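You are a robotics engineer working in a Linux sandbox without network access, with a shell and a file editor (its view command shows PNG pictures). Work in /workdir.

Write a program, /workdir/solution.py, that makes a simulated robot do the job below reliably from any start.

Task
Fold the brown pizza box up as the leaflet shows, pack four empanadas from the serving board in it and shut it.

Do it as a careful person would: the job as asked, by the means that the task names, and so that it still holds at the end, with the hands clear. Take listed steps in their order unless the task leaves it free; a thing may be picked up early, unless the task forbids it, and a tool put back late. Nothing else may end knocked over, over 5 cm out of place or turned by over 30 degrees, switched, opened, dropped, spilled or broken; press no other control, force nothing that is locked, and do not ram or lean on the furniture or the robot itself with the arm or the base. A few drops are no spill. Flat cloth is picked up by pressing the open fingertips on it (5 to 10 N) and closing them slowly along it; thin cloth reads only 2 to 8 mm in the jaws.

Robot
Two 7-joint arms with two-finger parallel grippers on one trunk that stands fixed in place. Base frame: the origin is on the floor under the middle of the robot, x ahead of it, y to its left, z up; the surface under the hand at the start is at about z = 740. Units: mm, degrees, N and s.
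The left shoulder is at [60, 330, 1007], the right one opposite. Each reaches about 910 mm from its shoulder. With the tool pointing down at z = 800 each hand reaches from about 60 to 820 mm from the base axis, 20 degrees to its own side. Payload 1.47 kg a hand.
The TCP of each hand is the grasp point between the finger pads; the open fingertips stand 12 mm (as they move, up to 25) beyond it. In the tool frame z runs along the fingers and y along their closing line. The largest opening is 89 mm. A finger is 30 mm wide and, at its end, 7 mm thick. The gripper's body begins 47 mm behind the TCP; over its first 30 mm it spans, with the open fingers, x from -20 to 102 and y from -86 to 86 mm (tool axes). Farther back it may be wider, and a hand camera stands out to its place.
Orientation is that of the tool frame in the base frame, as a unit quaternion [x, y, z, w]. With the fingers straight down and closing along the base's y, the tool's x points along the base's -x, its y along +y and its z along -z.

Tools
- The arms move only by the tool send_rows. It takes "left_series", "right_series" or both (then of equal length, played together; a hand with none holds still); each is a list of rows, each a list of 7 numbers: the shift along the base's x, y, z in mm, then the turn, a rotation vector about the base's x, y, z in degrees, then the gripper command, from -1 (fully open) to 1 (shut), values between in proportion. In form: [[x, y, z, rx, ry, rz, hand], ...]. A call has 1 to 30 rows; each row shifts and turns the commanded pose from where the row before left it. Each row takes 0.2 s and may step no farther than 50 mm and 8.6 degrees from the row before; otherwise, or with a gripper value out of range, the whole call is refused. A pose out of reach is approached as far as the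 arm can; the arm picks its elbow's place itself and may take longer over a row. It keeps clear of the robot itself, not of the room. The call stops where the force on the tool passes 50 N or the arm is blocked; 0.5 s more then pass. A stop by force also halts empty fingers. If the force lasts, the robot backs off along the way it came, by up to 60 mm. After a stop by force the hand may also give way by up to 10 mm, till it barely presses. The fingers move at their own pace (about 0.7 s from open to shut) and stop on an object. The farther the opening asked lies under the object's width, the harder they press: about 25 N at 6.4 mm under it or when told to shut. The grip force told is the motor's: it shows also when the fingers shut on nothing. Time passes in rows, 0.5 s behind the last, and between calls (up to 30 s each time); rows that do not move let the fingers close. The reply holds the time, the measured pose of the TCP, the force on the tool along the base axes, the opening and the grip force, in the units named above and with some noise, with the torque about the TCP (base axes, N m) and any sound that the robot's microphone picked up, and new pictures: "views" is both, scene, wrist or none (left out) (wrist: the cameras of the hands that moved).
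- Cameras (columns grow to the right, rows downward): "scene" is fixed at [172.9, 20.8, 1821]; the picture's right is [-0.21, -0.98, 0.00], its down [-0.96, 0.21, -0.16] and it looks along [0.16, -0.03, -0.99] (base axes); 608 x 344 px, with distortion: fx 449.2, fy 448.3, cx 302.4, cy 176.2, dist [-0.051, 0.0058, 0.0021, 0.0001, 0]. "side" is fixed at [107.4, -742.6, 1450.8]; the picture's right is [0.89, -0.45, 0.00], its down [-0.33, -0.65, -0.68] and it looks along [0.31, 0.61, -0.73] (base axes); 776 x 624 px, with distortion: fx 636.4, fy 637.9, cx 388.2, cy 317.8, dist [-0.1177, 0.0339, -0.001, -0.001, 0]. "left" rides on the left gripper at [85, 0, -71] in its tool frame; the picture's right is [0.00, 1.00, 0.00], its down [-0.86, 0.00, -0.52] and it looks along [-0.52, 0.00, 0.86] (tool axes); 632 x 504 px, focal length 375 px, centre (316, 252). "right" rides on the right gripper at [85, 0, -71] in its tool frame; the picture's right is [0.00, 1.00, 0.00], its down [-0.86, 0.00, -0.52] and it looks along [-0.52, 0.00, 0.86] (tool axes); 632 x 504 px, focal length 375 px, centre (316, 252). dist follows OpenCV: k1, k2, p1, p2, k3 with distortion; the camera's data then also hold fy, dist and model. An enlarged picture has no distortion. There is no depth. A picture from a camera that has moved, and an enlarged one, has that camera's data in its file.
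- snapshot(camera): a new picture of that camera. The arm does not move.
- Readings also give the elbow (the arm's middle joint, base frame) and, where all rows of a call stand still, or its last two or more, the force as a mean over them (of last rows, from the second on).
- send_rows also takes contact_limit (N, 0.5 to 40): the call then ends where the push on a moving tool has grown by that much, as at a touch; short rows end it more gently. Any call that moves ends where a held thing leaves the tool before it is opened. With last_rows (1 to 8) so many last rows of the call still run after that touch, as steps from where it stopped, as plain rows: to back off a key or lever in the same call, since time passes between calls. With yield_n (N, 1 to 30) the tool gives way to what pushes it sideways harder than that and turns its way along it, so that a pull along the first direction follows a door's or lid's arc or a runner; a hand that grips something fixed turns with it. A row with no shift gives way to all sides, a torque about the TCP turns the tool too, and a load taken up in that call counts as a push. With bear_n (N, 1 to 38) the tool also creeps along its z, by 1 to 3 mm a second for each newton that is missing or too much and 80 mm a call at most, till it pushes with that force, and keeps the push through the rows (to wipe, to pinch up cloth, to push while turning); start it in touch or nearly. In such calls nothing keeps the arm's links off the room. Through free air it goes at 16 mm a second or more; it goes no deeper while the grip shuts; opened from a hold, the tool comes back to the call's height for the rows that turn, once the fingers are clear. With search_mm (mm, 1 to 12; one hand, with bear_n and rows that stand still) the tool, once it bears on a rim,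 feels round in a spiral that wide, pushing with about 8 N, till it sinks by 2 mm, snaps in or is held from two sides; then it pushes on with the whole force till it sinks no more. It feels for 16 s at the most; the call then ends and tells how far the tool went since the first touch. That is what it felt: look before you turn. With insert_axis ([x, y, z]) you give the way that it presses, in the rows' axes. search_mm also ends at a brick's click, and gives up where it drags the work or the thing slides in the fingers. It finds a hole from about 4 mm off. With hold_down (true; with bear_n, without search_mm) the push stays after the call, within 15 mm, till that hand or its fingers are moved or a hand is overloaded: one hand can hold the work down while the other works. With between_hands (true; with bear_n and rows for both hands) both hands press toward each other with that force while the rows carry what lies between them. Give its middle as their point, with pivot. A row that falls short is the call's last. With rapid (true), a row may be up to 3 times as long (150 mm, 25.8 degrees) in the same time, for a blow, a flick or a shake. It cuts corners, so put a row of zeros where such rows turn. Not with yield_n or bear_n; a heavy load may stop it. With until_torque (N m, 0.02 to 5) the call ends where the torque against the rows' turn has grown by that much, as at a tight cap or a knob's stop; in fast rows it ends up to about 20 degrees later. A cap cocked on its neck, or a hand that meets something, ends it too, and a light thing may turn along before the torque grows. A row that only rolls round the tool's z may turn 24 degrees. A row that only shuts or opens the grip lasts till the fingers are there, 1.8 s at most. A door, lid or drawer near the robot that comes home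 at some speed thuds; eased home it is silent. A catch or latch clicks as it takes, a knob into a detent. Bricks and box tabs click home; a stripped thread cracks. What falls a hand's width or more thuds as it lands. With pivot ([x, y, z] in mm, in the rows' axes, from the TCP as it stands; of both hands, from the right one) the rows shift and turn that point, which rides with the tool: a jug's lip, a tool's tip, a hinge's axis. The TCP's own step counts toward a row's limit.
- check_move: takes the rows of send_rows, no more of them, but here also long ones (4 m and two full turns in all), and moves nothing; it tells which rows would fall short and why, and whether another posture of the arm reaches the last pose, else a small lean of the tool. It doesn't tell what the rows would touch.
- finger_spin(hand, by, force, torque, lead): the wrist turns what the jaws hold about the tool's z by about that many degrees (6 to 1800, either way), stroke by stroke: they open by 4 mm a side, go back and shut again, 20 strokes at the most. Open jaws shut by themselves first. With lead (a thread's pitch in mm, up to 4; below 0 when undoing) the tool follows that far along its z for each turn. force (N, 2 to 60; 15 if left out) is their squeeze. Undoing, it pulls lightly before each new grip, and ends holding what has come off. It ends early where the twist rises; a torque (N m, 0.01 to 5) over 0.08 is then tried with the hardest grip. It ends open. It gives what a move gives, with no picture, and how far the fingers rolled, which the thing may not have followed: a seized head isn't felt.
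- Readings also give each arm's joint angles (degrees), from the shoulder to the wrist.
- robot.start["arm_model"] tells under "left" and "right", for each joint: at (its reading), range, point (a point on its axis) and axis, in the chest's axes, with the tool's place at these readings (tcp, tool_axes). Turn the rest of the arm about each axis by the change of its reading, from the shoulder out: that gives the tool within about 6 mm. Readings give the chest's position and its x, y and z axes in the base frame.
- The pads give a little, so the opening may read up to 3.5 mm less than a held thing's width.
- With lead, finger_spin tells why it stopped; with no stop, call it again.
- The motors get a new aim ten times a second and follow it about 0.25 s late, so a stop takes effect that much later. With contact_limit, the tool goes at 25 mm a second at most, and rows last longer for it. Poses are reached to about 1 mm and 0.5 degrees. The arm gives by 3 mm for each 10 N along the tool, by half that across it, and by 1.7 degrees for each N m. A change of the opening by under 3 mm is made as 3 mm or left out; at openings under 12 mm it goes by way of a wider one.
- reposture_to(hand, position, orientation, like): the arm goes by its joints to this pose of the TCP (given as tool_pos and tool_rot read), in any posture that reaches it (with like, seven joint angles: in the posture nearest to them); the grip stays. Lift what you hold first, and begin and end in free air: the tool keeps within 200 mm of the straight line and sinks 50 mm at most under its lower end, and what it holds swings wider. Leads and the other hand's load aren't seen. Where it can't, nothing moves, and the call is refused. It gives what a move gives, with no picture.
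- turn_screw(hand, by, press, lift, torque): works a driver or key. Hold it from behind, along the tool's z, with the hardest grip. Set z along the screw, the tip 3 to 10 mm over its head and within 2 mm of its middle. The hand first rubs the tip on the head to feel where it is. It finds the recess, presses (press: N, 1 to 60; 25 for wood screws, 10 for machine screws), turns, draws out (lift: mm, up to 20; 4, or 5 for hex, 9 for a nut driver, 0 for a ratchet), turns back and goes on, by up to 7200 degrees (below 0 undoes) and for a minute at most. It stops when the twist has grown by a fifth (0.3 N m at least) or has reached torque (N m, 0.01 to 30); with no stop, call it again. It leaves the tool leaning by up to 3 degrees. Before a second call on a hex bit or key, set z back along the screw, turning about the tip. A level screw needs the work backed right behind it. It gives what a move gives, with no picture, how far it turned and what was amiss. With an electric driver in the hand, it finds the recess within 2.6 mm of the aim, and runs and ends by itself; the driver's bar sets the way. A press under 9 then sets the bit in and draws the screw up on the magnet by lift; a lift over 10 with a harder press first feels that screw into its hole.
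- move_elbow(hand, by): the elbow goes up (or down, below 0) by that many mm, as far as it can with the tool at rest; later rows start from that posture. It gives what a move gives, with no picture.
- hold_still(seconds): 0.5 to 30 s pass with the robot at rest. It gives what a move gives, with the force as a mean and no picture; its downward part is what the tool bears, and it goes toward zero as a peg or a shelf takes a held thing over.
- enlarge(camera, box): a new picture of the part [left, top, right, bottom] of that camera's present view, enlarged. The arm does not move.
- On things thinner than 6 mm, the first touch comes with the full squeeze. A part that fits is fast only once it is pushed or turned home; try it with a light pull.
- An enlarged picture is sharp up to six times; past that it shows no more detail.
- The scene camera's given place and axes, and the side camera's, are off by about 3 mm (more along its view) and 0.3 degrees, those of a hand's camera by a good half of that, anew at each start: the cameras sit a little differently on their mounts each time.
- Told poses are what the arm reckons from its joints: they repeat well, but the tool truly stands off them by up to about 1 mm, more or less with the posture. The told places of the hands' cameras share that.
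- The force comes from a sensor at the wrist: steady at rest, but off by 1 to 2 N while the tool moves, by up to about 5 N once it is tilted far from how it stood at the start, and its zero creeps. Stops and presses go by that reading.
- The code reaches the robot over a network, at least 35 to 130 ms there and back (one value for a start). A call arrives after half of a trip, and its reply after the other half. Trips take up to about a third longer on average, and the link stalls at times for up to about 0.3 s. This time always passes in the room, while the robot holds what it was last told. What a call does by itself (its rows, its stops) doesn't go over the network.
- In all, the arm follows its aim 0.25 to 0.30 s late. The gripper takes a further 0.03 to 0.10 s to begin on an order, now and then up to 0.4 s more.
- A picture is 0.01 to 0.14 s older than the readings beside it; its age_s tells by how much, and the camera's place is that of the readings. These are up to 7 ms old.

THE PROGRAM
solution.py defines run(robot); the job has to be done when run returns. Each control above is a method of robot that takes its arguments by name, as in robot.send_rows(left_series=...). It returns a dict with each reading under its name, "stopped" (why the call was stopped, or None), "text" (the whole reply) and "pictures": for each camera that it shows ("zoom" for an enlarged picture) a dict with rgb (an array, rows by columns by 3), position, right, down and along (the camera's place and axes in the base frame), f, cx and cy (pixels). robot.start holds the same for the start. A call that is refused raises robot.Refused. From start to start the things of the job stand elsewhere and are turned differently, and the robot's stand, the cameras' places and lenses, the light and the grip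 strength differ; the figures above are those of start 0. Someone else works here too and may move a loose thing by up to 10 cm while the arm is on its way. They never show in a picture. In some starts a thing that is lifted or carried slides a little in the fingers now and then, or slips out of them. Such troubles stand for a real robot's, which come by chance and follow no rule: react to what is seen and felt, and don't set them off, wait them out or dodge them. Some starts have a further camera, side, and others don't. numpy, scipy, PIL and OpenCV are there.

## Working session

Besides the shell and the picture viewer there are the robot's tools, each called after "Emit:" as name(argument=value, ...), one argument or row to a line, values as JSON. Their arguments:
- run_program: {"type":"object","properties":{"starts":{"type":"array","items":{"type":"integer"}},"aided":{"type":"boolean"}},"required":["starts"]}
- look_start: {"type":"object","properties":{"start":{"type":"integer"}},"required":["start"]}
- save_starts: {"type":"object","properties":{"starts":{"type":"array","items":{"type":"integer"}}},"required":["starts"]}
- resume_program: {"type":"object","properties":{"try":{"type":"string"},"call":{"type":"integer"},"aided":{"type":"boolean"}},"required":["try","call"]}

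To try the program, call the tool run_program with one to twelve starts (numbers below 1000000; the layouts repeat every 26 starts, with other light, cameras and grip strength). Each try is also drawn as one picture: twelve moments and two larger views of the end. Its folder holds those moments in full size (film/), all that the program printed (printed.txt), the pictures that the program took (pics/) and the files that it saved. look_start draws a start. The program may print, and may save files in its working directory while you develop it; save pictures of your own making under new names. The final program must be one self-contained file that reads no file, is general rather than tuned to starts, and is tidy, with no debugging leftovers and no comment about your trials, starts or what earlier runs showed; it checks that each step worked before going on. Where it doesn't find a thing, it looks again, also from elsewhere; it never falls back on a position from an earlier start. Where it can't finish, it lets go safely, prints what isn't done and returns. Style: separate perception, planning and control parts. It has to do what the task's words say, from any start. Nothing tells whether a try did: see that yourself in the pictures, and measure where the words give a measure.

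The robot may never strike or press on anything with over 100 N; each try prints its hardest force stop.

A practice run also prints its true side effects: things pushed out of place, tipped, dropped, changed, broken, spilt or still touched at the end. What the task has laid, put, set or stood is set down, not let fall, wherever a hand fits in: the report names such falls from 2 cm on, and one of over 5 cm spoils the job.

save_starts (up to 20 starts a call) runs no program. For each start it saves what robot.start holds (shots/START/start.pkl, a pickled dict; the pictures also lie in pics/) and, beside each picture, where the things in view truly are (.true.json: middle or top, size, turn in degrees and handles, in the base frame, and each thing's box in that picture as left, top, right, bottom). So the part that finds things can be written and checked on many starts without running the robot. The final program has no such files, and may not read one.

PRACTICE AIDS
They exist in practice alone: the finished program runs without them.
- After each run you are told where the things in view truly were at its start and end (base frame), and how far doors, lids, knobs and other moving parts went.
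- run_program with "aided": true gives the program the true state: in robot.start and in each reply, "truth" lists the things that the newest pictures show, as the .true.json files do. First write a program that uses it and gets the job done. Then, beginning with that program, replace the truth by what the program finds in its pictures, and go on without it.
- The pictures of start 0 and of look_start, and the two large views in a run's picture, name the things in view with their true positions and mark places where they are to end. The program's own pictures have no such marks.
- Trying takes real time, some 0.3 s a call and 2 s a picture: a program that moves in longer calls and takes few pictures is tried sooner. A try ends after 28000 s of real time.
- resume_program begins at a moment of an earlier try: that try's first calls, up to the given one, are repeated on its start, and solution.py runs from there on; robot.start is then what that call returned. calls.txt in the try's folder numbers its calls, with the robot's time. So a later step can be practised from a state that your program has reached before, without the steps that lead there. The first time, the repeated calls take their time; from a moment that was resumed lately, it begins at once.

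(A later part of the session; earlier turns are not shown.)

```bash
cd /workdir && tail -c +28900 src/p4_job.py
```

```text
        return self.LEAST_GRIP < self.rig.grip_force("left") < self.MOST_GRIP

    def height_over(self, foot):
        return self.rig.tip_height("left") + TABLE_Z - foot[2]

    def draw_aside(self, foot, way):
        """Draw an empanada sideways, with a finger on its flank or, where none fits beside it, on its top."""
        rig = self.rig
        rig.move(left=[rig.told["left"].moved(28 * way)], step=4, contact_limit=4)
        rig.move(left=[rig.told["left"].moved((7 - self.height_over(foot)) * W)], step=2, contact_limit=2)
        on_top = self.height_over(foot) > 18
        if on_top:
            rig.move(left=[rig.told["left"].moved(-3 * W).slow(2)])
        rig.move(left=[rig.told["left"].moved((30 if on_top else 16) * way)], step=3, contact_limit=6)
        rig.move(left=[rig.told["left"].moved(8 * W - 3 * way).slow(2)])

    def carry(self, source, azimuth, slot):
        """Take the held empanada low over the wall and set it down in its slot, or else where it came from."""
        rig = self.rig
        jaws = partial(astride, opening=rig.told["left"].opening)
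        hang = float(np.clip(self.height_over(source) - 14, 0, 14))

        def over(foot, angle):
            return jaws(foot, self.CARRY_Z + hang - foot[2], angle)

        def lower(foot, angle, via):
            rig.move(left=[*via, over(foot, angle)], step=25)
            rig.move(left=[jaws(foot, 10 + hang, angle), jaws(foot, 4, angle).slow(3 + round(hang / 2))],
                     step=5, contact_limit=4)
            return self.height_over(foot) < 16 + hang

        way_back = []
        try:
            self.look("right")
            target = self.box.to_base((*slot, CARD))
            middle = outward(rig.arms["left"], target)
            turn = middle + wrap(self.box["yaw"] + 180 - middle)
            midway = over((target + source) / 2, (azimuth + turn) / 2)
            if not lower(target, turn, [over(source, azimuth), midway]):
                way_back = [over(target, turn), midway]
                raise Failed("something is in the empanada's way")
            held = rig.grip_force("left") > self.LEAST_GRIP / 2
        except Failed:
            lower(source, azimuth, way_back)
            raise
        finally:
            rig.grip("left", self.RELEASE)
            rig.move(left=[rig.told["left"].moved(125 * W)], step=25)
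        if not held:
            raise Failed("the empanada has slipped in the jaws")

    # Shutting

    def shut(self):
        """Push the lid over with one hand while the other steers the flap in behind the front wall."""
        self.travel("left", flap_guide(-190, 170))
        wall, lid, _ = self.lid_angles()
        self.travel("right", lid_closer(wall, lid, 0).moved([0, 60, 130]))
        self.look("right")
        wall, lid, _ = self.lid_angles()
        first = lid_closer(wall, lid, 0)
        self.move(right=[first.moved([0, 20, 40]), first.moved(15 * V)])
        self.move(right=[first], step=8)
        self.move(right=[lid_closer(wall + (92 - wall) * s, lid + (30 - lid) * s, 128 - 60 * max(0, s - 0.55))
                         for s in np.linspace(0.05, 1, 20)])
        self.move(right=[lid_closer(92, 30 + 20 * s, 101 - 20 * s, s) for s in np.linspace(0.2, 1, 5)])
        self.move(right=[lid_closer(92, 50 + 15 * s, 81 - 11 * s, 1 + s) for s in np.linspace(0.2, 1, 5)])
        if self.force("right")[2] > 9:
            raise Failed("the wings have caught on the sides")
        tips = [flap_crease(91, 65) - FLAP_LENGTH * slope(a) for a in np.linspace(26, 80, 10)]
        self.move(left=[flap_guide(tips[0][1] - 15, tips[0][2] - 12)])
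        self.move(left=[flap_guide(v + 1, w - 12) for _, v, w in tips])
        self.move(left=[flap_guide(-64, 58).slow(5)], right=[lid_closer(91, 76, 70, 3, 8).slow(5)])
        self.move(left=[flap_guide(-70, 58).slow(5)], right=[lid_closer(91, 83, 70, 4, 2).slow(5)])
        press = presser(-25, -55, 270, 12, 0, w=50)
        self.move(left=[flap_guide(-90, 62), flap_guide(-90, 110), press.moved(37 * W)], step=15)
        self.expect({"back wall": 88, "lid": 92, "flap": 88})
        self.move(left=[press.moved(10 * W).slow(5), press.slow(6)])
        caught = self.force("left")[2] > 8
        self.move(left=[press.moved(37 * W), flap_guide(-150, 180)],
                  right=[tips_at((25, 30, 100), tool_down(90)), tips_at((25, 150, 190), tool_down(90))], step=20)
        if caught:
            raise Failed("the flap has caught on the front wall")


def run(robot):
    Job(robot).run()
```

```bash
cd /workdir && cat src/p0_head.py src/p3_ctrl.py
```

```text
"""Fold a pizza box from its flat blank, pack four empanadas in it and shut it.

The program has four parts: a model of the box, perception (colour classes, a silhouette fit
of the jointed box, the table's free room, empanadas), planning (arm kinematics, where the box
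should lie for each fold) and control (the hands, then the steps of the job).

Box frame: u runs across the box toward the robot, v from the front wall toward the lid and
w up from the table. Lengths are in mm, angles in degrees and forces in N.
"""
import math
import re
from functools import partial
from typing import NamedTuple

import cv2
import numpy as np
from scipy.optimize import least_squares
from scipy.spatial.transform import Rotation

TABLE_Z = 740.0
HANDS = ("left", "right")
U, V, W = np.eye(3)


class Failed(Exception):
    """A step could not be done."""


class OutOfReach(Failed):
    """An arm could not get to where it was sent."""


def cos(angle):
    return math.cos(math.radians(angle))


def sin(angle):
    return math.sin(math.radians(angle))


def wrap(angle):
    return (angle + 180) % 360 - 180


def unit(vector):
    return np.asarray(vector, float) / np.linalg.norm(vector)


def heading(azimuth):
    return np.array([cos(azimuth), sin(azimuth), 0.0])


def apart(a, b):
    """Distance between two points, seen from above."""
    return math.hypot(a[0] - b[0], a[1] - b[1])


def turned(axis, angle):
    """Rotation matrix for a turn about a unit axis."""
    x, y, z = axis
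    cross = np.array([[0, -z, y], [z, 0, -x], [-y, x, 0]])
    return np.eye(3) + sin(angle) * cross + (1 - cos(angle)) * cross @ cross


def from_rotvec(vector):
    return Rotation.from_rotvec(np.radians(vector)).as_matrix()


def to_rotvec(matrix):
    return np.degrees(Rotation.from_matrix(matrix).as_rotvec())


# ----------------------------------------------------------------------------------------------
# The box
# ----------------------------------------------------------------------------------------------

CARD = 3.0
SIDE_U, EAR_V, WALL_V, LID_V, WING_U, FLAP_V = 121.5, 78.2, 81.5, 129.7, 116.6, 282.8
SIDE_HEIGHT, FLAP_LENGTH = 48.5, 40.0
NEAR, FAR = 1, -1
FRONT, BACK = -1, 1


def side_name(side):
    return "near side" if side == NEAR else "far side"


def ear_name(side, end):
    return ("near" if side == NEAR else "far") + (" front ear" if end == FRONT else " back ear")


def wing_name(side):
    return "near wing" if side == NEAR else "far wing"


def blank_panels():
    """Each panel of the flat blank: name -> (parent, point on its crease, way it sticks out, outline)."""
    def mirrored(*half):
        return [*half, *[(-u, v) for u, v in reversed(half)]]

    panels = {
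        "base": (None, 0 * U, V, mirrored((123, -WALL_V), (123, WALL_V))),
        "front wall": ("base", -WALL_V * V, -V, mirrored((123.5, -129.5), (123.5, -WALL_V))),
        "wall top": ("front wall", -129.5 * V, -V, mirrored((119.5, -136.6), (119.5, -129.5))),
        "inner wall": ("wall top", -136.6 * V, -V, mirrored((117, -181.5), (119.5, -136.6))),
        "back wall": ("base", WALL_V * V, V, mirrored((123, WALL_V), (123, LID_V))),
        "lid": ("back wall", LID_V * V, V, mirrored((118.5, LID_V), (118.5, FLAP_V))),
        "flap": ("lid", FLAP_V * V, V, mirrored((113, FLAP_V), (101.5, 323))),
    }
    for s in (NEAR, FAR):
        def across(*points):
            return [(s * u, v) for u, v in points]

        panels[side_name(s)] = ("base", s * SIDE_U * U, s * U,
                                across((SIDE_U, -77), (170, -77), (170, 77), (SIDE_U, 77)))
        for end, tip in ((FRONT, 136.5), (BACK, 132.5)):
            outline = across((125, end * 77), (125, end * tip), (158.5, end * tip),
                             (168.5, end * (tip - 20)), (168.5, end * 77))
            panels[ear_name(s, end)] = (side_name(s), end * EAR_V * V, end * V, outline)
        panels[wing_name(s)] = ("lid", s * WING_U * U, s * U, across(
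            (WING_U, 135.5), (128, 138), (140, 150), (150, 164), (157.5, 180), (157.5, 261), (WING_U, 276)))
    return panels


PANELS = blank_panels()


def panel_points(spacing=None):
    """Corners of all panels, or points spaced along their edges: panel index, point, edge direction."""
    found = []
    for index, (_, _, _, outline) in enumerate(PANELS.values()):
        corners = np.array([(u, v, CARD / 2) for u, v in outline])
        for a, b in zip(corners, np.roll(corners, -1, 0)):
            count = max(1, int(np.linalg.norm(b - a) / spacing)) if spacing else 1
            for share in (np.arange(count) + 0.5) / count if spacing else [0]:
                found.append((index, a + share * (b - a), unit(b - a)))
    return tuple(np.array(column) for column in zip(*found))


CORNER_PANEL, CORNERS, _ = panel_points()
RIM_PANEL, RIM, RIM_WAY = panel_points(5.0)
RIM[(RIM[:, 1] < -181) & (np.abs(np.abs(RIM[:, 0]) - 67.5) < 17)] -= 3 * V  # the inner wall's two tabs


class Box:
    """Where the box lies (x, y, yaw) and how far each crease is folded, all under their names."""

    def __init__(self, values):
        self.values = {**dict.fromkeys(PANELS, 0.0), **values}
        self.origin = np.array([self["x"], self["y"], TABLE_Z])
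        self.axes = turned(W, self["yaw"])

    def __getitem__(self, name):
        return self.values[name]

    def changed(self, values):
        return Box({**self.values, **values})

    def to_base(self, local):
        return self.origin + np.asarray(local, float) @ self.axes.T

    def to_local(self, point):
        return (np.asarray(point, float) - self.origin) @ self.axes

    def holds(self, point):
        u, v, _ = self.to_local(point)
        return abs(u) < SIDE_U and abs(v) < WALL_V

    def wall_distance(self, points):
        """How far points are, seen from above, from the side walls and the double front wall."""
        u, v, _ = np.moveaxis(self.to_local(points), -1, 0)
        outside = np.hypot(np.maximum(np.abs(u) - SIDE_U, 0), np.maximum(np.abs(v) - WALL_V, 0))
        return np.maximum(outside, np.minimum(SIDE_U - np.abs(u), v + WALL_V - 8))

    def panel_poses(self):
        """Rotations and shifts that take each panel from the flat blank to the base frame."""
        poses = {None: (self.axes, self.origin)}
        for name, (parent, crease, out, _) in PANELS.items():
            rot, shift = poses[parent]
            if self[name]:
                fold, pivot = turned((out[1], -out[0], 0), self[name]), crease + W * CARD / 2
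                rot, shift = rot @ fold, shift + rot @ (pivot - fold @ pivot)
            poses[name] = rot, shift
        return tuple(np.array([poses[name][k] for name in PANELS]) for k in (0, 1))

    def place(self, panel, flat):
        """Base-frame places of points of the flat blank, given the index of each one's panel."""
        rots, shifts = self.panel_poses()
        return np.einsum("nij,...nj->...ni", rots[panel], flat) + shifts[panel]

    def faces(self, panel, flat):
        """As place, for the card's two faces."""
        return self.place(panel, np.array([flat - W * CARD / 2, flat + W * CARD / 2]))


# ----------------------------------------------------------------------------------------------
# Control
# ----------------------------------------------------------------------------------------------

class Rig:
    """Moves the hands through base-frame poses and keeps track of what they were last told.

    offsets holds by how much each arm's own reckoning of its place is off.
    """

    ROWS_PER_CALL = 30
    GIVE, SIDEWAYS_GIVE = 0.5, 0.17

    def __init__(self, robot):
        self.robot, self.reply = robot, robot.start
        self.arms = {hand: Arm(robot.start, hand) for hand in HANDS}
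        self.offsets = {hand: np.zeros(3) for hand in HANDS}
        self.told = {hand: self.measured(hand) for hand in HANDS}
        self.zero = {hand: np.zeros(3) for hand in HANDS}
        self.holding = {}
        self.clicks = 0

    def measured(self, hand):
        return Pose(np.array(self.reply[hand + "_tool_pos"], float) - self.offsets[hand],
                    Rotation.from_quat(self.reply[hand + "_tool_rot"]).as_matrix(), self.opening(hand))

    def opening(self, hand):
        return float(self.reply[hand + "_opening"])

    def grip_force(self, hand):
        return float(self.reply[hand + "_gripper_force"])

    def force(self, hand):
        return np.array(self.reply[hand + "_ft_force"], float) - self.zero[hand]

    def tare(self, hand):
        self.zero[hand] = np.array(self.reply[hand + "_ft_force"], float)

    def tip_height(self, hand):
        pose = self.measured(hand)
        return pose.position[2] + pose.rotation[2, 2] * tip_length(pose.opening) - TABLE_Z

    def sync(self, hand):
        self.told[hand] = self.measured(hand).opened(self.told[hand].opening)

    @staticmethod
    def interpolate(start, way, step):
        """One pose for each row that it takes to follow the way."""
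        poses = []
        for goal in way:
            shift, turn = goal.position - start.position, to_rotvec(goal.rotation @ start.rotation.T)
            count = max(goal.rows, math.ceil(np.linalg.norm(shift) / step), math.ceil(np.linalg.norm(turn) / 8))
            poses += [Pose(start.position + share * shift, from_rotvec(share * turn) @ start.rotation,
                           start.opening + share * (goal.opening - start.opening))
                      for share in np.arange(1, count + 1) / count]
            start = goal
        return poses

    @staticmethod
    def row(start, goal):
        return [*map(float, goal.position - start.position), *map(float, to_rotvec(goal.rotation @ start.rotation.T)),
                float(np.clip(1 - 2 * goal.opening / OPEN, -1, 1))]

    @staticmethod
    def cut_short(why):
        return (OutOfReach if "out of reach" in why or "other arm" in why else Failed)("a move was cut short: " + why)

    def move(self, step=40, **ways):
        """Lead hands (left=, right=) through lists of poses; further arguments go to send_rows.

        Returns True if a contact_limit ended the move. Raises Failed if anything else stops it.
        """
        plans = {hand: self.interpolate(self.told[hand], ways.pop(hand), step) for hand in HANDS if hand in ways}
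        while any(plans.values()):
            count = min(self.ROWS_PER_CALL, max(map(len, plans.values())))
            batch = {hand: (plan + [(plan or [self.told[hand]])[-1]] * count)[:count] for hand, plan in plans.items()}
            self.reply = self.robot.send_rows(**ways, **{
                hand + "_series": list(map(self.row, [self.told[hand]] + poses, poses))
                for hand, poses in batch.items()})
            self.clicks += sum(heard.count("click") for heard in re.findall("heard:.*", self.reply["text"]))
            stop = self.reply["stopped"] or ("out of reach" if "out of reach" in self.reply["text"] else None)
            if not stop:
                self.told.update({hand: poses[-1] for hand, poses in batch.items()})
                plans = {hand: plan[count:] for hand, plan in plans.items()}
                continue
            row = re.search(r"row (\d+)", stop)
            done = min(int(row.group(1)), count) if row else count
            for hand, poses in batch.items():
                self.told[hand] = self.measured(hand).opened(poses[done - 1].opening)
            if "contact_limit" in ways and "as much as was asked" in stop:
                return True
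            if "held thing left" not in stop:
                raise self.cut_short(stop)
            plans = {hand: self.interpolate(self.told[hand], plan[done:] or batch[hand][-1:], 1.2 * step)
                     for hand, plan in plans.items()}
        return False

    def grip(self, hand, opening):
        """Set the jaws in a single row, with the hand at rest."""
        self.told[hand] = self.told[hand].opened(opening)
        self.reply = self.robot.send_rows(**{hand + "_series": [self.row(self.told[hand], self.told[hand])]})
        if self.reply["stopped"]:
            self.sync(hand)

    def reposture(self, hand, pose):
        """Go to pose by the joints, which also brings the elbow back up. False if the robot finds no way."""
        joints = self.arms[hand].inverse(pose)
        if joints is None:
            raise OutOfReach(f"the {hand} hand can't reach {np.round(pose.position)}")
        try:
            self.reply = self.robot.reposture_to(
                hand=hand, position=(pose.position + self.offsets[hand]).tolist(), like=joints.tolist(),
                orientation=Rotation.from_matrix(pose.rotation).as_quat().tolist())
        except self.robot.Refused:
            return False
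        self.sync(hand)
        if self.reply["stopped"]:
            raise self.cut_short(self.reply["stopped"])
        return True

    def travel(self, hand, pose):
        """Go through free air; where the other arm is in the way, by a detour on the hand's own side."""
        if abs(pose.opening - self.told[hand].opening) > 1:
            self.move(**{hand: [self.told[hand].opened(pose.opening).slow(1)]})
        if not self.reposture(hand, pose):
            detour = np.array([0, math.copysign(120, self.arms[hand].shoulder[1]), 40])
            if not self.reposture(hand, pose.moved(detour)):
                self.move(**{hand: [self.told[hand].moved(detour)]})
                if not self.reposture(hand, pose.moved(detour)):
                    raise OutOfReach(f"the {hand} arm finds no way to {np.round(pose.position)}")
            self.move(**{hand: [pose]})
        self.tare(hand)

    def above(self, hand, pose, height):
        """A pose that is higher and, where the arm is stretched, as much nearer as keeps it in reach."""
        way = (self.arms[hand].shoulder - pose.position) * [1, 1, 0]
        nearer = height ** 2 / 1000 if np.linalg.norm(way) > 560 else 0
        return pose.moved(height * W + nearer * unit(way))

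    def pressed(self, hand, pose, force):
        """What to command so that a hand, which gives under load, presses straight down at pose."""
        inward = unit((self.arms[hand].shoulder - pose.position) * [1, 1, 0])
        return pose.moved(force * (self.SIDEWAYS_GIVE * inward - self.GIVE * W))

    def hold(self, hand, pose, force, pull):
        """Press down at pose, from just above it, and keep pressing while the other hand works.

        pull is a sideways force with which the hand leans against the other hand's coming push.
        """
        self.holding[hand] = pose
        self.move(**{hand: [pose.moved(-W).slow(4), self.pressed(hand, pose, 0.6 * force).slow(3)]})
        if self.force(hand)[2] < 0.6 * force:
            self.move(**{hand: [self.pressed(hand, pose, force).slow(2)]})
        shift = 0.8 * self.GIVE * (self.force(hand) + pull) * [1, 1, 0]
        braced = self.told[hand].moved(shift)
        self.move(**{hand: [braced.slow(3), braced.slow(4)]}, bear_n=float(force), hold_down=True)
        if self.force(hand)[2] < 0.6 * force:
            raise Failed(f"the {hand} hand finds nothing to press on")

    def release(self, hand):
        pose = self.holding.pop(hand, None)
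        if pose:
            self.move(**{hand: [pose.moved(2 * W).slow(3), pose.moved(65 * W), self.above(hand, pose, 130)]})
            self.sync(hand)
```

```bash
cd /workdir && cat src/p2_plan.py
```

```text
# ----------------------------------------------------------------------------------------------
# Planning
# ----------------------------------------------------------------------------------------------

OPEN = 88.9
FINGER_HALF = 15.0


class Pose(NamedTuple):
    """A hand's TCP, orientation and opening, and the least number of rows to get there."""
    position: np.ndarray
    rotation: np.ndarray
    opening: float = 0.0
    rows: int = 1

    def slow(self, rows):
        return self._replace(rows=rows)

    def opened(self, opening):
        return self._replace(opening=opening)

    def moved(self, shift):
        return self._replace(position=self.position + shift, rows=1)

    def on(self, box):
        """This box-frame pose in the base frame."""
        return self._replace(position=box.to_base(self.position), rotation=box.axes @ self.rotation)


def tip_length(opening):
    """How far the fingertips stand beyond the TCP; the fingers swing on 55 mm links."""
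    return math.sqrt(55 ** 2 - (opening / 2 - 9) ** 2) - 29.9


def tool_axes(x, z):
    return np.array([x, np.cross(z, x), z]).T


def tool_down(azimuth, lean=0.0):
    """Fingers down with the camera toward azimuth, and the hand leaning that way by lean."""
    return turned(heading(azimuth + 90), lean) @ tool_axes(heading(azimuth), -W)


def tips_at(point, rotation, opening=0.0, lead=0.0):
    """Pose with the fingertips at point; with lead, their edge that faces away from the camera."""
    return Pose(np.asarray(point, float) - rotation @ [-lead, 0, tip_length(opening)], rotation, opening)


def presser(u, v, azimuth, lean=0.0, opening=OPEN, w=CARD):
    """Pose in which the fingertips just touch the card."""
    return tips_at((u, v, w + 14 * abs(sin(lean))), tool_down(azimuth, lean), opening)


def side_holder(side):
    return presser(-side * 68, -20, 180 if side == NEAR else 0)


BACK_EAR_HOLDER = presser(0, -60, 270, 12)
FRONT_HOLDER = presser(0, 68, 90, 15)
LID_HOLDER = presser(0, -22, 270, 12)


def side_pusher(side, out, w):
    """Shut fingers with their narrow side out mm outside a side wall's crease; over the base, clear of the holder."""
    v = np.interp(out, (-44, 0), (48, 10))
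    return tips_at((side * (SIDE_U + out), v, w), tool_down(0 if side == NEAR else 180, -2), lead=FINGER_HALF)


def ear_pusher(side, end, angle, radius=46, w=8):
    azimuth = 90 if end == BACK else 30 if side == NEAR else 150
    point = side * (SIDE_U - radius * sin(angle)), end * (EAR_V + radius * cos(angle)), w
    return tips_at(point, tool_down(azimuth))


def front_pusher(out, w):
    return tips_at((0, -WALL_V - out, w), tool_down(270, -2), lead=FINGER_HALF)


def front_jaws(inner, w, outer=None):
    """Jaws across the front wall, with their pads at these distances outside its crease."""
    outer = inner if outer is None else outer
    return tips_at((15, -WALL_V - (inner + outer) / 2, w), tool_down(180), outer - inner)


def top_crease(wall):
    """How far out and up the crease along the top of the front wall lies."""
    return 48 * cos(wall), CARD / 2 + 48 * sin(wall)


def top_folder(wall, lean, opening, push=0.0):
    """Jaws astride the front panels: one fingertip inside the front wall, the other pad behind the inner wall."""
    tip = -WALL_V * V + CARD / 2 * W + 38 * slope(180 - wall) + (CARD / 2 - push) * slope(90 - wall)
    return tips_at(tip + 15 * U + opening / 2 * slope(180 - lean), tool_axes(-U, -slope(90 - lean)), opening)


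def top_catcher(wall, lean, opening=42.0):
    """Jaws leaning away from the box, with the lower fingertip on the front wall's outer face."""
    tip = -WALL_V * V + CARD / 2 * W + 38 * slope(180 - wall) - CARD / 2 * slope(90 - wall)
    return tips_at(tip + 15 * U + opening / 2 * slope(lean), tool_axes(-U, -slope(90 + lean)), opening)


def top_roller(wall, top):
    """Shut fingers that touch the inner wall's outer face near its end."""
    out, w = top_crease(wall)
    angle = wall + top
    over = max(0.0, -cos(angle))
    radius = 38 + 3 * over ** 2
    out += max(radius * cos(angle), 52 * cos(angle)) + 8.5 - 1.5 * over
    return front_jaws(out, w + radius * sin(angle) + 1.5 * over)


def lid_pusher(out, w):
    return tips_at((0, LID_V + out, w), tool_down(90, -2), lead=FINGER_HALF)


def slope(angle):
    return np.array([0, cos(angle), sin(angle)])


def lid_frame(wall, lid):
    """The lid's crease, the direction along the lid, and the direction out of its inner face."""
    crease = WALL_V * V + CARD / 2 * W + (LID_V - WALL_V) * slope(wall)
    return crease, slope(wall + lid), slope(wall + lid + 90)


def flap_crease(wall, lid):
    crease, along, _ = lid_frame(wall, lid)
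    return crease + (FLAP_V - LID_V) * along


def flap_jaws(wall, lid, flap, depth, opening=0.0, elevation=None):
    """Jaws reaching depth mm over the end of the lid's flap, in line with it unless told otherwise."""
    way = slope(wall + lid + flap)
    rotation = tool_axes(-U, -way if elevation is None else -slope(elevation))
    return tips_at(flap_crease(wall, lid) + (FLAP_LENGTH - depth) * way, rotation, opening)


def wing_jaws(wall, lid, side, angle, along_lid, opening=0.0):
    """Jaws on a wing that is folded by angle, coming along the lid and leaning out to clear the flap."""
    crease, along, inward = lid_frame(wall, lid)
    way = side * cos(angle) * U + sin(angle) * inward
    rotation = tool_axes(sin(14) * along - cos(14) * way, -cos(14) * along - sin(14) * way)
    return tips_at(crease + side * WING_U * U + along_lid * along + 30 * way, rotation, opening)


def wing_squeezer(wall, lid, side, out, along_lid=112, rear=-9, front=26):
    """Jaws astride the lid's edge, out mm outside a wing's crease, with their pads behind and before it."""
    crease, along, inward = lid_frame(wall, lid)
    rotation = tool_axes(cos(14) * side * U - sin(14) * along, -cos(14) * along - sin(14) * side * U)
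    point = crease + side * (WING_U + out) * U + along_lid * along + (rear + front) / 2 * inward
    return tips_at(point, rotation, front - rear)


SLOTS = ((-54, -23), (54, -23), (-54, 39), (54, 39))


def lid_closer(wall, lid, radius, sink=0.0, lean=15):
    """A fingertip behind the lid: at the flap's crease while the lid is low, then radius mm up the lid."""
    crease, along, inward = lid_frame(wall, lid)
    if wall + lid < 75:
        point = flap_crease(wall, lid) - CARD / 2 * inward - 25 * slope(75)
    else:
        point = crease + radius * along + (sink - CARD / 2) * inward
    return tips_at(point + 25 * U, tool_down(90, lean), lead=FINGER_HALF)


def flap_guide(v, w):
    return tips_at((-25, v, w), tool_down(270, 12), lead=FINGER_HALF)


def lookout(hand, x):
    """Base-frame pose from which a hand's camera overlooks its half of the table."""
    if hand == "left":
        return Pose(np.array([x, 170, 1185.0]), tool_down(90, -18), OPEN)
    return Pose(np.array([x, -330, 1185.0]), tool_down(270, -15), OPEN)


CALIBRATION_POSES = {
    "right": [tips_at((u, v, w), tool_down(azimuth), OPEN)
              for u, v, w, azimuth in ((0, 255, 170, 90), (-105, 110, 200, 180), (0, -110, 170, 270))],
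    "left": [tips_at((u, v, w), tool_down(azimuth), OPEN)
             for u, v, w, azimuth in ((0, -120, 170, 270), (-95, -80, 200, 180), (0, -50, 190, 90))],
}


def side_station(side):
    return [("left", side_holder(side)), ("left", side_holder(side).moved(70 * W)),
            *(("right", side_pusher(side, *p)) for p in ((57, 0), (55, 130), (0, 36), (-60, 11)))]


def ear_station(hand, end):
    sweep = (-78, 58), (-78, 58, 110), (0,), (140,)
    return [(hand, ear_pusher(side, end, *p)) for side in (NEAR, FAR) for p in sweep]


def lid_station():
    wall, lid = 32, 17
    poses = [flap_jaws(0, 14, 0, -40, 30, 35), flap_jaws(92, 10, -14, 22), flap_jaws(20, 2, 104, 24)]
    for side in (NEAR, FAR):
        poses += [wing_jaws(wall, lid, side, 0, 180, 40), wing_jaws(wall, lid, side, 132, 121),
                  wing_squeezer(wall, lid, side, 48, 180), wing_squeezer(wall, lid, side, 48)]
    return [("left", LID_HOLDER), *(("right", pose) for pose in poses)]


STATIONS = {
    "far side": side_station(FAR),
    "near side": side_station(NEAR),
    "back ears": [("left", BACK_EAR_HOLDER), *ear_station("right", BACK)],
    "front": [("right", FRONT_HOLDER), *ear_station("left", FRONT), ("left", front_pusher(107, 0))],
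    "lid": [("right", lid_pusher(200, 0)), *lid_station()],
    "packing": [("left", tips_at((u, v, w), tool_down(180), 54)) for u, v in SLOTS for w in (7, 100)],
    "closing": [("right", lid_closer(26, 17, 0)), ("right", lid_closer(91, 76, 70)), ("left", flap_guide(-150, 130))],
}


def hand_points(pose):
    """Points that outline the fingers, the gripper's body, the camera and the wrist."""
    finger, body = pose.opening / 2 + 7, 62 + 0.27 * pose.opening
    points = [(x, s * y, z) for s in (-1, 1) for x, y, z in (
        (-FINGER_HALF, finger, tip_length(pose.opening)), (FINGER_HALF, finger, tip_length(pose.opening)),
        (0, body, -50), (104, 25, -55), (-65, 20, -100), (0, 55, -247))]
    return pose.position + np.array(points) @ pose.rotation.T


class Arm:
    """An arm's kinematics, from the model that the robot gives."""

    def __init__(self, start, hand):
        model, chest = start["arm_model"][hand], np.array(start["chest axes"]).T
        self.at = np.array(model["at"], float)
        self.low, self.high = np.array(model["range"], float).T
        self.points = np.array(model["point"]) @ chest.T + start["chest position"]
        self.axes = np.array([unit(chest @ axis) for axis in model["axis"]])
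        self.tcp = chest @ model["tcp"] + start["chest position"]
        self.tool = chest @ np.array(model["tool_axes"]).T
        self.shoulder = self.points[1]

    def forward(self, joints):
        """The TCP, the tool's axes and the Jacobian at these joint angles."""
        rot, shift, points, axes = np.eye(3), np.zeros(3), [], []
        for point, axis, angle in zip(self.points, self.axes, joints - self.at):
            points.append(rot @ point + shift)
            axes.append(rot @ axis)
            turn = turned(axis, angle)
            rot, shift = rot @ turn, shift + rot @ (point - turn @ point)
        tcp = rot @ self.tcp + shift
        return tcp, rot @ self.tool, np.vstack([np.cross(axes, tcp - points).T, np.transpose(axes)])

    def inverse(self, pose):
        """Joint angles with the elbow straight up that reach a pose, or None."""
        way = pose.position - 200 * pose.rotation[:, 2] - self.shoulder
        joints = np.array([math.degrees(math.atan2(way[1], way[0])) * self.axes[0, 2], 17, 0, 109, 0, 52, 0])
        camera = self.forward(joints)[1].T @ pose.rotation[:, 0]
        joints[6] = math.degrees(math.atan2(camera[1], camera[0])) * np.sign(self.axes[6] @ self.tool[:, 2])
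        free, weight = [0, 1, 3, 4, 5, 6], np.array([1 / 300] * 3 + [1] * 3)
        for _ in range(60):
            tcp, rotation, jacobian = self.forward(joints)
            error = weight * np.r_[pose.position - tcp, np.radians(to_rotvec(pose.rotation @ rotation.T))]
            if np.abs(error).max() < 2e-3:
                joints[6] = wrap(joints[6])
                return joints
            jacobian = weight[:, None] * jacobian[:, free]
            step = np.degrees(jacobian.T @ np.linalg.solve(jacobian @ jacobian.T + 1e-3 * np.eye(6), error))
            joints[free] += step * min(1, 28 / np.abs(step).max())
        return None

    def reach_margin(self, tcp, tool_z):
        """How far the wrist is inside the shell that it can reach, for arrays of poses."""
        way = tcp - 247 * tool_z - self.shoulder
        length = np.linalg.norm(way, axis=-1)
        across = np.sqrt(np.maximum(0, 1 - ((way * tool_z).sum(-1) / length) ** 2))
        stretch = length - 76 * across
        return np.minimum(622 - stretch, stretch - 150)

    def twist_margin(self, tcp, tool_x):
        """By how many degrees the last joint stays off its ends, which it meets as the camera faces the shoulder."""
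        way = self.shoulder - tcp
        angle = np.arctan2(way[..., 1], way[..., 0]) - np.arctan2(tool_x[..., 1], tool_x[..., 0])
        return np.abs(wrap(np.degrees(angle))) - (180 - self.high[6])


class Placer:
    """Chooses where the box should lie, so that both hands reach it and touch nothing else."""

    YAW, YAW_RANGE, ENOUGH = 188, 16, 12
    MOUNTING_PLATE_X, OTHER_ARM_GAP = 160, 232

    def __init__(self, arms, room):
        self.arms, self.room = arms, room

    @staticmethod
    def spread_out(places, points, shift=1):
        """Box-frame points (or, without shift, directions) at each of the places (x, y, yaw)."""
        c, s = (f(np.radians(places[:, 2:])) for f in (np.cos, np.sin))
        u, v, w = np.atleast_2d(points).T
        return np.stack([shift * places[:, :1] + c * u - s * v, shift * places[:, 1:2] + s * u + c * v,
                         shift * TABLE_Z + w + 0 * c], -1)

    def robot_clearance(self, points):
        return np.minimum.reduce([np.linalg.norm(points[..., :2] - arm.shoulder[:2], axis=-1) - 85
                                  for arm in self.arms.values()])

    def other_arm_clearance(self, places, poses):
        tcps = self.spread_out(places, [pose.position for _, pose in poses])
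        shoulders = np.array([self.arms[HANDS[1 - HANDS.index(hand)]].shoulder for hand, _ in poses])
        return np.linalg.norm((tcps - shoulders)[..., :2], axis=-1).min(1) - self.OTHER_ARM_GAP

    def plate_clearance(self, points):
        return np.maximum(points[..., 0] - self.MOUNTING_PLATE_X, points[..., 2] - TABLE_Z)

    def reach(self, places, poses):
        return np.minimum.reduce([self.arms[hand].reach_margin(
            self.spread_out(places, pose.position), self.spread_out(places, pose.rotation[:, 2], 0))[:, 0]
            for hand, pose in poses])

    def twist(self, places, poses):
        return np.minimum.reduce([self.arms[hand].twist_margin(
            self.spread_out(places, pose.position), self.spread_out(places, pose.rotation[:, 0], 0))[:, 0]
            for hand, pose in poses if pose.rotation[2, 2] < -0.9])

    def margin(self, places, poses):
        """The least room, in mm, that these hand poses leave with the box at each place."""
        points = self.spread_out(places, np.concatenate([hand_points(pose) for _, pose in poses]))
        corners = self.spread_out(places, [(u, v, 0) for u in (-SIDE_U, SIDE_U) for v in (-WALL_V, WALL_V)])
        return np.minimum.reduce([
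            self.reach(places, poses), self.room.clearance(points).min(1) - 12,
            self.robot_clearance(points).min(1) - 30, 2 * (self.plate_clearance(points).min(1) - 10),
            self.room.read(self.room.inset, corners).min(1), 4 * (self.twist(places, poses) - 2),
            self.other_arm_clearance(places, poses), 3 * (self.YAW_RANGE - np.abs(wrap(places[:, 2] - self.YAW)))])

    def box_clearance(self, places, box):
        points = self.spread_out(places, box.to_local(box.place(RIM_PANEL, RIM)[::6]))
        return np.minimum(self.room.clearance(points), self.robot_clearance(points)).min(1)

    def choose(self, box, station, movers, slack):
        """A better place for the work at this station, or None if the box leaves slack mm of room where it is."""
        here = np.array([[box["x"], box["y"], self.YAW + wrap(box["yaw"] - self.YAW)]])
        now = self.margin(here, STATIONS[station])[0]
        if now >= slack:
            return None
        places = np.mgrid[290:620:10, -330:40:10, 172:205:4].reshape(3, -1).T.astype(float)
        places = places[self.reach(places, movers) > -5]
        margin = self.margin(places, STATIONS[station])
        places, margin = places[margin > now + 5], margin[margin > now + 5]
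        score = np.minimum(margin, self.ENOUGH + slack) - 0.01 * np.linalg.norm((places - here) * [1, 1, 3], axis=1)
        names = list(STATIONS)
        for rank, later in enumerate(names[names.index(station) + 1:]):
            score += 0.25 * 0.6 ** rank * np.clip(self.margin(places, STATIONS[later]), -30, self.ENOUGH)
        tight = self.box_clearance(here, box)[0]
        for share in np.linspace(1, 0.125, 8):
            free = self.box_clearance(here + share * (places - here), box) >= min(12, tight - 2 + 14 * share)
            places, score = places[free], score[free]
        if not len(places):
            return None
        return box.changed(dict(zip(("x", "y", "yaw"), places[np.argmax(score)])))


def outward(arm, point):
    """Azimuth from an arm's shoulder to a point; a camera turned that way has the wrist mid-range."""
    return math.degrees(math.atan2(point[1] - arm.shoulder[1], point[0] - arm.shoulder[0]))


def astride(foot, height, azimuth, opening):
    """Jaws across an empanada, such that the fingertips are height mm above its foot when they hold it."""
    return tips_at(foot + height * W, tool_down(azimuth), 46).opened(opening)


def grasp_azimuth(arm, room, empanada):
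    """Which way the camera should face to take an empanada across its width."""
    middle = outward(arm, empanada.foot)

    def merit(azimuth):
        points = hand_points(tips_at(empanada.foot, tool_down(azimuth), 62))
        twist = abs(azimuth - middle)
        return min(room.leaflet_clearance(points).min(), 20) - 0.02 * twist - 3 * max(0, twist - 150)

    return max((middle + wrap(empanada.yaw + flip - middle) for flip in (0, 180)), key=merit)
```

```bash
cd /workdir && ls -d */ | tr '\n' ' '; echo; ls -d */057* 2>/dev/null; d=$(ls -d */057_start149 | head -1); echo $d; ls $d; tail -n 22 $d/calls.txt | cut -c1-330; ls $d/pics | tail -8; ls $d/film
```

```text
my/ pics/ runs/ shots/ src/ start0/ 
runs/057_start130
runs/057_start131
runs/057_start133
runs/057_start135
runs/057_start137
runs/057_start139
runs/057_start141
runs/057_start143
runs/057_start146
runs/057_start149
runs/057_start152
runs/057_start155
runs/057_start149
calls.txt
film
film.png
pics
printed.txt
solution.py
389 749.6 s send_rows
390 751.3 s reposture_to
391 751.5 s snapshot
392 753.4 s send_rows
393 754.4 s send_rows
394 759.0 s send_rows
395 760.6 s send_rows
396 762.2 s send_rows
397 764.1 s send_rows
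398 766.8 s send_rows
399 768.4 s send_rows
400 770.7 s send_rows
401 773.4 s send_rows
402 775.7 s send_rows
403 779.3 s send_rows
404 782.5 s send_rows
405 783.9 s send_rows
406 786.0 s reposture_to
407 787.4 s send_rows
408 789.0 s reposture_to
409 789.1 s snapshot
410 789.2 s snapshot
437_right.json
437_right.png
442_right.json
442_right.png
461_left.json
461_left.png
462_right.json
462_right.png
00_0s.png
01_35s.png
02_56s.png
03_100s.png
04_145s.png
05_182s.png
06_254s.png
07_317s.png
08_442s.png
09_607s.png
10_683s.png
11_789s.png
```

```bash
cd /workdir && cat src/p1_see.py | sed -n 1,270p
```

```text
# ----------------------------------------------------------------------------------------------
# Perception
# ----------------------------------------------------------------------------------------------

class View:
    """One picture, with its camera and its pixels sorted by colour relative to the blue table."""

    MOUNT_SPREAD = np.array([1.7, 1.7, 3.0, 0.17, 0.17, 0.17])

    def __init__(self, camera, picture, mount=None, light=None):
        """light is the table's tint and brightness; if left out, the table must fill much of the picture."""
        self.camera, self.picture = camera, picture
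        self.mount = self.usual_mount = np.zeros(6) if mount is None else mount
        self.mount_spread = self.MOUNT_SPREAD * (1.0 if mount is None else 0.25)
        self.height, self.width = picture["rgb"].shape[:2]
        sharp = picture["rgb"].astype(np.float32) + 4
        soft = cv2.GaussianBlur(sharp, (0, 0), 1.1)
        chroma = np.log(soft[..., ::2] / soft[..., 1:2])
        level = soft.mean(2)
        self.light = tint, lit = light or self.table_light(chroma, level)
        red, blu = np.moveaxis(chroma - tint, 2, 0)
        warmth, hue = (red - blu) / 0.78, red + blu
        self.table = (warmth < 0.33) & (np.abs(hue) < 0.16) & (level > 0.42 * lit)
        self.card = (warmth > 0.76) & (warmth < 1.5) & (np.abs(hue + 0.08) < 0.14) & (level > 0.4 * lit)
        self.wood = (warmth > 0.85) & (hue > 0.08)
        self.paper = (np.abs(warmth - 0.55) < 0.22) & (np.abs(hue) < 0.12) & (level > 1.15 * lit)
        self.pastry = np.clip((warmth - 1.12) / 0.2, 0, 1) * np.clip((level / lit - 0.3) / 0.6, 0, 1) * (hue < 0.08)
        self.brownness = sharp[..., 0] - sharp[..., 2] * math.exp(tint[0] - tint[1] + 0.4)
        self.evidence = cv2.resize(self.card.astype(np.float32) - self.table, None, fx=0.25, fy=0.25,
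                                   interpolation=cv2.INTER_AREA)

    def table_light(self, chroma, level):
        """The tint (log red and blue over green) and brightness of the table, the bluest thing in the work area."""
        pixels = self.project(table_grid(5, xs=(380, 720), ys=(-520, 420)))
        chroma, level = self.sample(chroma, pixels), self.sample(level, pixels)
        chroma, level = chroma[level > 45], level[level > 45]
        if len(level) < 200:
            raise Failed(f"the {self.camera} camera doesn't show the table")
        blueness = chroma[:, 1] - chroma[:, 0]
        blue = blueness >= np.percentile(blueness, 85)
        for _ in range(3):
            tint = np.median(chroma[blue], 0)
            blue = np.linalg.norm(chroma - tint, axis=1) < 0.08
        return tint, np.percentile(level[blue], 35)

    def pose(self, mount=None):
        """The camera's place and axes (as columns), corrected by how it sits on its mount."""
        mount = self.mount if mount is None else mount
        axes = np.array([self.picture[k] for k in ("right", "down", "along")], float).T
        return self.picture["position"] + axes @ mount[:3], axes @ from_rotvec(mount[3:])

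    def project(self, points, mount=None):
        """Pixel (column, row) of base-frame points."""
        position, axes = self.pose(mount)
        local = (points - position) @ axes
        x, y = np.moveaxis(local[..., :2] / np.maximum(local[..., 2:], 10.0), -1, 0)
        p = self.picture
        if "dist" in p:
            k1, k2, p1, p2, k3 = p["dist"]
            r2 = np.minimum(x * x + y * y, 1.2)
            gain = 1 + r2 * (k1 + r2 * (k2 + r2 * k3))
            x, y = (x * gain + 2 * p1 * x * y + p2 * (r2 + 2 * x * x),
                    y * gain + 2 * p2 * x * y + p1 * (r2 + 2 * y * y))
        return np.stack([p["cx"] + p["f"] * x, p["cy"] + p.get("fy", p["f"]) * y], -1) - 0.5

    def ignore_floor(self, room):
        """Count only what is seen against the table's top as evidence, since the floor may be card-coloured."""
        position, axes = self.pose()
        rows, columns = 4 * np.indices(self.evidence.shape) + 2
        p = self.picture
        rays = np.stack([columns - p["cx"], rows - p["cy"], np.full(rows.shape, p["f"])], -1) @ axes.T
        length = (TABLE_Z - position[2]) / np.minimum(rays[..., 2:], -1.0)
        self.evidence *= room.read(room.inset, position + length * rays) > 0

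    def sample(self, layer, pixels):
        """A layer's values at pixels (rows by columns by 2); zero outside the picture."""
        return cv2.remap(np.asarray(layer, np.float32), pixels.astype(np.float32), None, cv2.INTER_LINEAR)

    def silhouette(self, box, scale=1.0):
        """Mask of the box in this picture, and the middle of each panel in it."""
        pixels = self.project(box.faces(CORNER_PANEL, CORNERS))
        mask = np.zeros((round(self.height * scale), round(self.width * scale)), np.uint8)
        fixed = np.round(np.clip((pixels + 0.5) * scale - 0.5, -5000, 5000) * 16).astype(np.int32)
        middles = []
        for index in range(len(PANELS)):
            own = CORNER_PANEL == index
            cv2.fillConvexPoly(mask, cv2.convexHull(fixed[:, own].reshape(-1, 2)), 1, shift=4)
            middles.append(pixels[:, own].mean((0, 1)))
        return mask, np.array(middles)


class Edges:
    """The box's outline in one view, matched to the nearest steps from card to table within reach."""

    def __init__(self, view, box, reach):
        mask, middles = view.silhouette(box)
        both = view.project(box.faces(RIM_PANEL, RIM))
        way = view.project(box.place(RIM_PANEL, RIM + RIM_WAY)) - both.mean(0)
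        normal = way[:, ::-1] * [1, -1] / np.maximum(np.linalg.norm(way, axis=1, keepdims=True), 1e-6)
        normal *= np.sign(((both.mean(0) - middles[RIM_PANEL]) * normal).sum(1))[:, None]
        upper = ((both[1] - both[0]) * normal).sum(1) > 0
        pixel = np.where(upper[:, None], both[1], both[0])

        def along(layer, offsets):
            return view.sample(layer, pixel[:, None] + normal[:, None] * np.array(offsets)[:, None])

        bare = along(mask, [2.5, 4, 6]).max(1) < 0.3
        bare &= (np.abs(pixel - [view.width / 2, view.height / 2]) < [view.width / 2 - 6, view.height / 2 - 6]).all(1)
        offsets = np.arange(-reach - 4, reach + 5)
        card, table = along(view.card, offsets) > 0.5, along(view.table, offsets) > 0.5
        brown = along(view.brownness, offsets)
        step = np.where(card[:, 1:-7] & table[:, 7:-1] & table[:, 8:], brown[:, 3:-5] - brown[:, 5:-3], 0)
        best = np.argmax(step / (1 + (offsets[4:-4] / reach) ** 2), 1)
        rows = np.arange(len(pixel))
        found = bare & (step[rows, best] > 4)
        profile = brown[rows[:, None], best[:, None] + np.arange(1, 8)]
        inner, outer = profile[:, :2].mean(1), profile[:, -2:].mean(1)
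        share = np.clip((profile[:, 1:-1] - outer[:, None]) / np.maximum(inner - outer, 1)[:, None], 0, 1)
        miss = offsets[4:-4][best] + share.sum(1) - 2.5

        plain = (card | table)[:, [reach + 1, reach + 7]].all(1)
        plain &= table[:, reach + 1] | (along(view.table, range(3, 100, 3)).sum(1) > 2.5)
        self.view = view
        self.panel, self.normal = RIM_PANEL[found], normal[found]
        self.flat = RIM[found] + np.where(upper[found], CARD / 2, -CARD / 2)[:, None] * W
        self.target = pixel[found] + normal[found] * miss[found, None]
        agrees = found & (np.abs(miss) < 2.0)
        self.agreeing = np.bincount(RIM_PANEL[agrees], minlength=len(PANELS))
        self.against = np.bincount(RIM_PANEL[bare & plain & ~agrees], minlength=len(PANELS))

    def errors(self, box, mount=None):
        return ((self.view.project(box.place(self.panel, self.flat), mount) - self.target) * self.normal).sum(1)


class Fit:
    """The box fitted to pictures, with how well its outline is borne out by them.

    spread gives the uncertainty of each value that is to be fitted. How the cameras sit on
    their mounts is fitted too.
    """

    PIXEL_NOISE = 1.2

    def __init__(self, views, guess, spread):
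        names = list(spread)
        cameras = {view.camera: view for view in views}
        prior = np.concatenate([[guess[name] for name in names], *(v.usual_mount for v in cameras.values())])
        scale = np.concatenate([[spread[name] for name in names], *(v.mount_spread for v in cameras.values())])

        def unpack(state):
            values = prior + state * scale
            return (guess.changed(dict(zip(names, values))),
                    dict(zip(cameras, values[len(names):].reshape(-1, 6))))

        def residuals(state):
            box, mounts = unpack(state)
            errors = np.concatenate([e.errors(box, mounts[e.view.camera]) for e in edges])
            return np.r_[errors / np.sqrt(1 + np.abs(errors)) / self.PIXEL_NOISE, state]

        state = np.zeros(len(prior))
        for reach in (14, 8, 4, 3):
            edges = [Edges(view, unpack(state)[0], reach) for view in views]
            result = least_squares(residuals, state, method="lm", xtol=1e-4, ftol=1e-4)
            state = result.x
            box, self.mounts = unpack(state)
            for view in views:
                view.mount = self.mounts[view.camera]
        one_way = [name for name in names if name in PANELS and not name.endswith(" ear")]
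        self.box = box.changed({name: max(box[name], 0.0) for name in one_way})
        self.spread = dict(zip(names, scale * np.sqrt(np.diag(np.linalg.inv(result.jac.T @ result.jac)))))
        edges = [Edges(view, self.box, 3) for view in views]
        self.agreeing = dict(zip(PANELS, sum(e.agreeing for e in edges)))
        self.against = dict(zip(PANELS, sum(e.against for e in edges)))

    def support(self, names=PANELS):
        """Share of these panels' visible outline that lies where the fit has it."""
        agreeing, against = (sum(count[name] for name in names) for count in (self.agreeing, self.against))
        return agreeing / (agreeing + against + 1)

    def contradicted(self):
        return self.support() < 0.6 and sum(self.against.values()) > 12

    def sure(self):
        return self.support() > 0.7 and max(self.spread["x"], self.spread["y"], 5 * self.spread["yaw"]) < 2.5


def overlap(views, box):
    """How much card, less how much bare table, the box would cover in the pictures."""
    return sum(float((view.evidence * view.silhouette(box, 0.25)[0]).sum()) for view in views)


def climb(views, box, steps):
    """Shift and fold the box, by ever smaller steps, to where it covers the card best."""
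    best = overlap(views, box)
    for share in (1, 0.5, 0.25, 0.12):
        for _ in range(8):
            before = best
            for name, step in steps.items():
                for sign in (1, -1):
                    trial = box.changed({name: box[name] + sign * share * step})
                    score = overlap(views, trial)
                    if score > best + 2 and trial[name] < MOST_FOLDED.get(name, math.inf):
                        box, best = trial, score
                        break
            if best == before:
                break
    return box


POSE_STEPS = {"x": 30, "y": 30, "yaw": 10}
MOST_FOLDED = {"front wall": 92, "wall top": 100, "back wall": 92, "lid": 96, "flap": 95}


def track_box(views, guess, locked, unsure=()):
    """Fit the box starting from where it was. The creases in unsure may be far from their guesses."""
    spread = {"x": 4, "y": 4, "yaw": 1.5}
    spread.update({name: 3 for name in PANELS if abs(guess[name]) > 3 and name not in locked})
    unsure = [name for name in unsure if name not in locked]
    spread.update(dict.fromkeys(unsure, 8))
    steps = dict.fromkeys(unsure, 30)
    fit = Fit(views, guess, spread)
    fit = Fit(views, climb(views, fit.box, steps), spread) if unsure else fit
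    if fit.support() < 0.85:
        wide = Fit(views, climb(views, climb(views, guess, POSE_STEPS), {**POSE_STEPS, **steps}), spread)
        if wide.sure() and wide.support() > 0.9:
            return wide
    return fit


def find_box(views, shape):
    """Fit a box that is folded like shape, wherever on the table it lies."""
    grid = table_grid(10)
    card = sum(view.sample(view.card, view.project(grid)) for view in views) > 0.5
    card = cv2.morphologyEx(card.astype(np.uint8), cv2.MORPH_OPEN, np.ones((5, 5), np.uint8))
    if not card.any():
        return Fit(views, shape, POSE_STEPS)
    middle = grid[largest_patch(card)].mean(0)
    local_middle = shape.to_local(shape.place(RIM_PANEL, RIM).mean(0))
    fits = []
    for yaw in range(0, 360, 30):
        x, y, _ = middle - turned(W, yaw) @ local_middle
        guess = climb(views, shape.changed({"x": x, "y": y, "yaw": yaw}), POSE_STEPS)
        fits.append(Fit(views, guess, {"x": 10, "y": 10, "yaw": 4}))
    return max(fits, key=lambda fit: sum(fit.agreeing.values()))


GRID_X, GRID_Y = (160, 920), (-760, 640)


def table_grid(cell, z=TABLE_Z, xs=GRID_X, ys=GRID_Y):
    x, y = np.meshgrid(np.arange(*xs, cell), np.arange(*ys, cell), indexing="ij")
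    return np.stack([x, y, np.full(x.shape, z)], -1)


def largest_patch(mask):
    count, labels, stats, _ = cv2.connectedComponentsWithStats(mask.astype(np.uint8))
    return labels == 1 + np.argmax(stats[1:, cv2.CC_STAT_AREA]) if count > 1 else mask.astype(bool)


class Room:
    """What stands round the box: the table's edges, the serving board and the sloping leaflet."""

    CELL = 4
    BOARD_HEIGHT, LEAFLET_SLOPE, LEAFLET_HEIGHT = 42, 55, 270

    def __init__(self, views, box):
        grid = table_grid(self.CELL)
        pixels = [view.project(grid) for view in views]

        def seen(layer):
```

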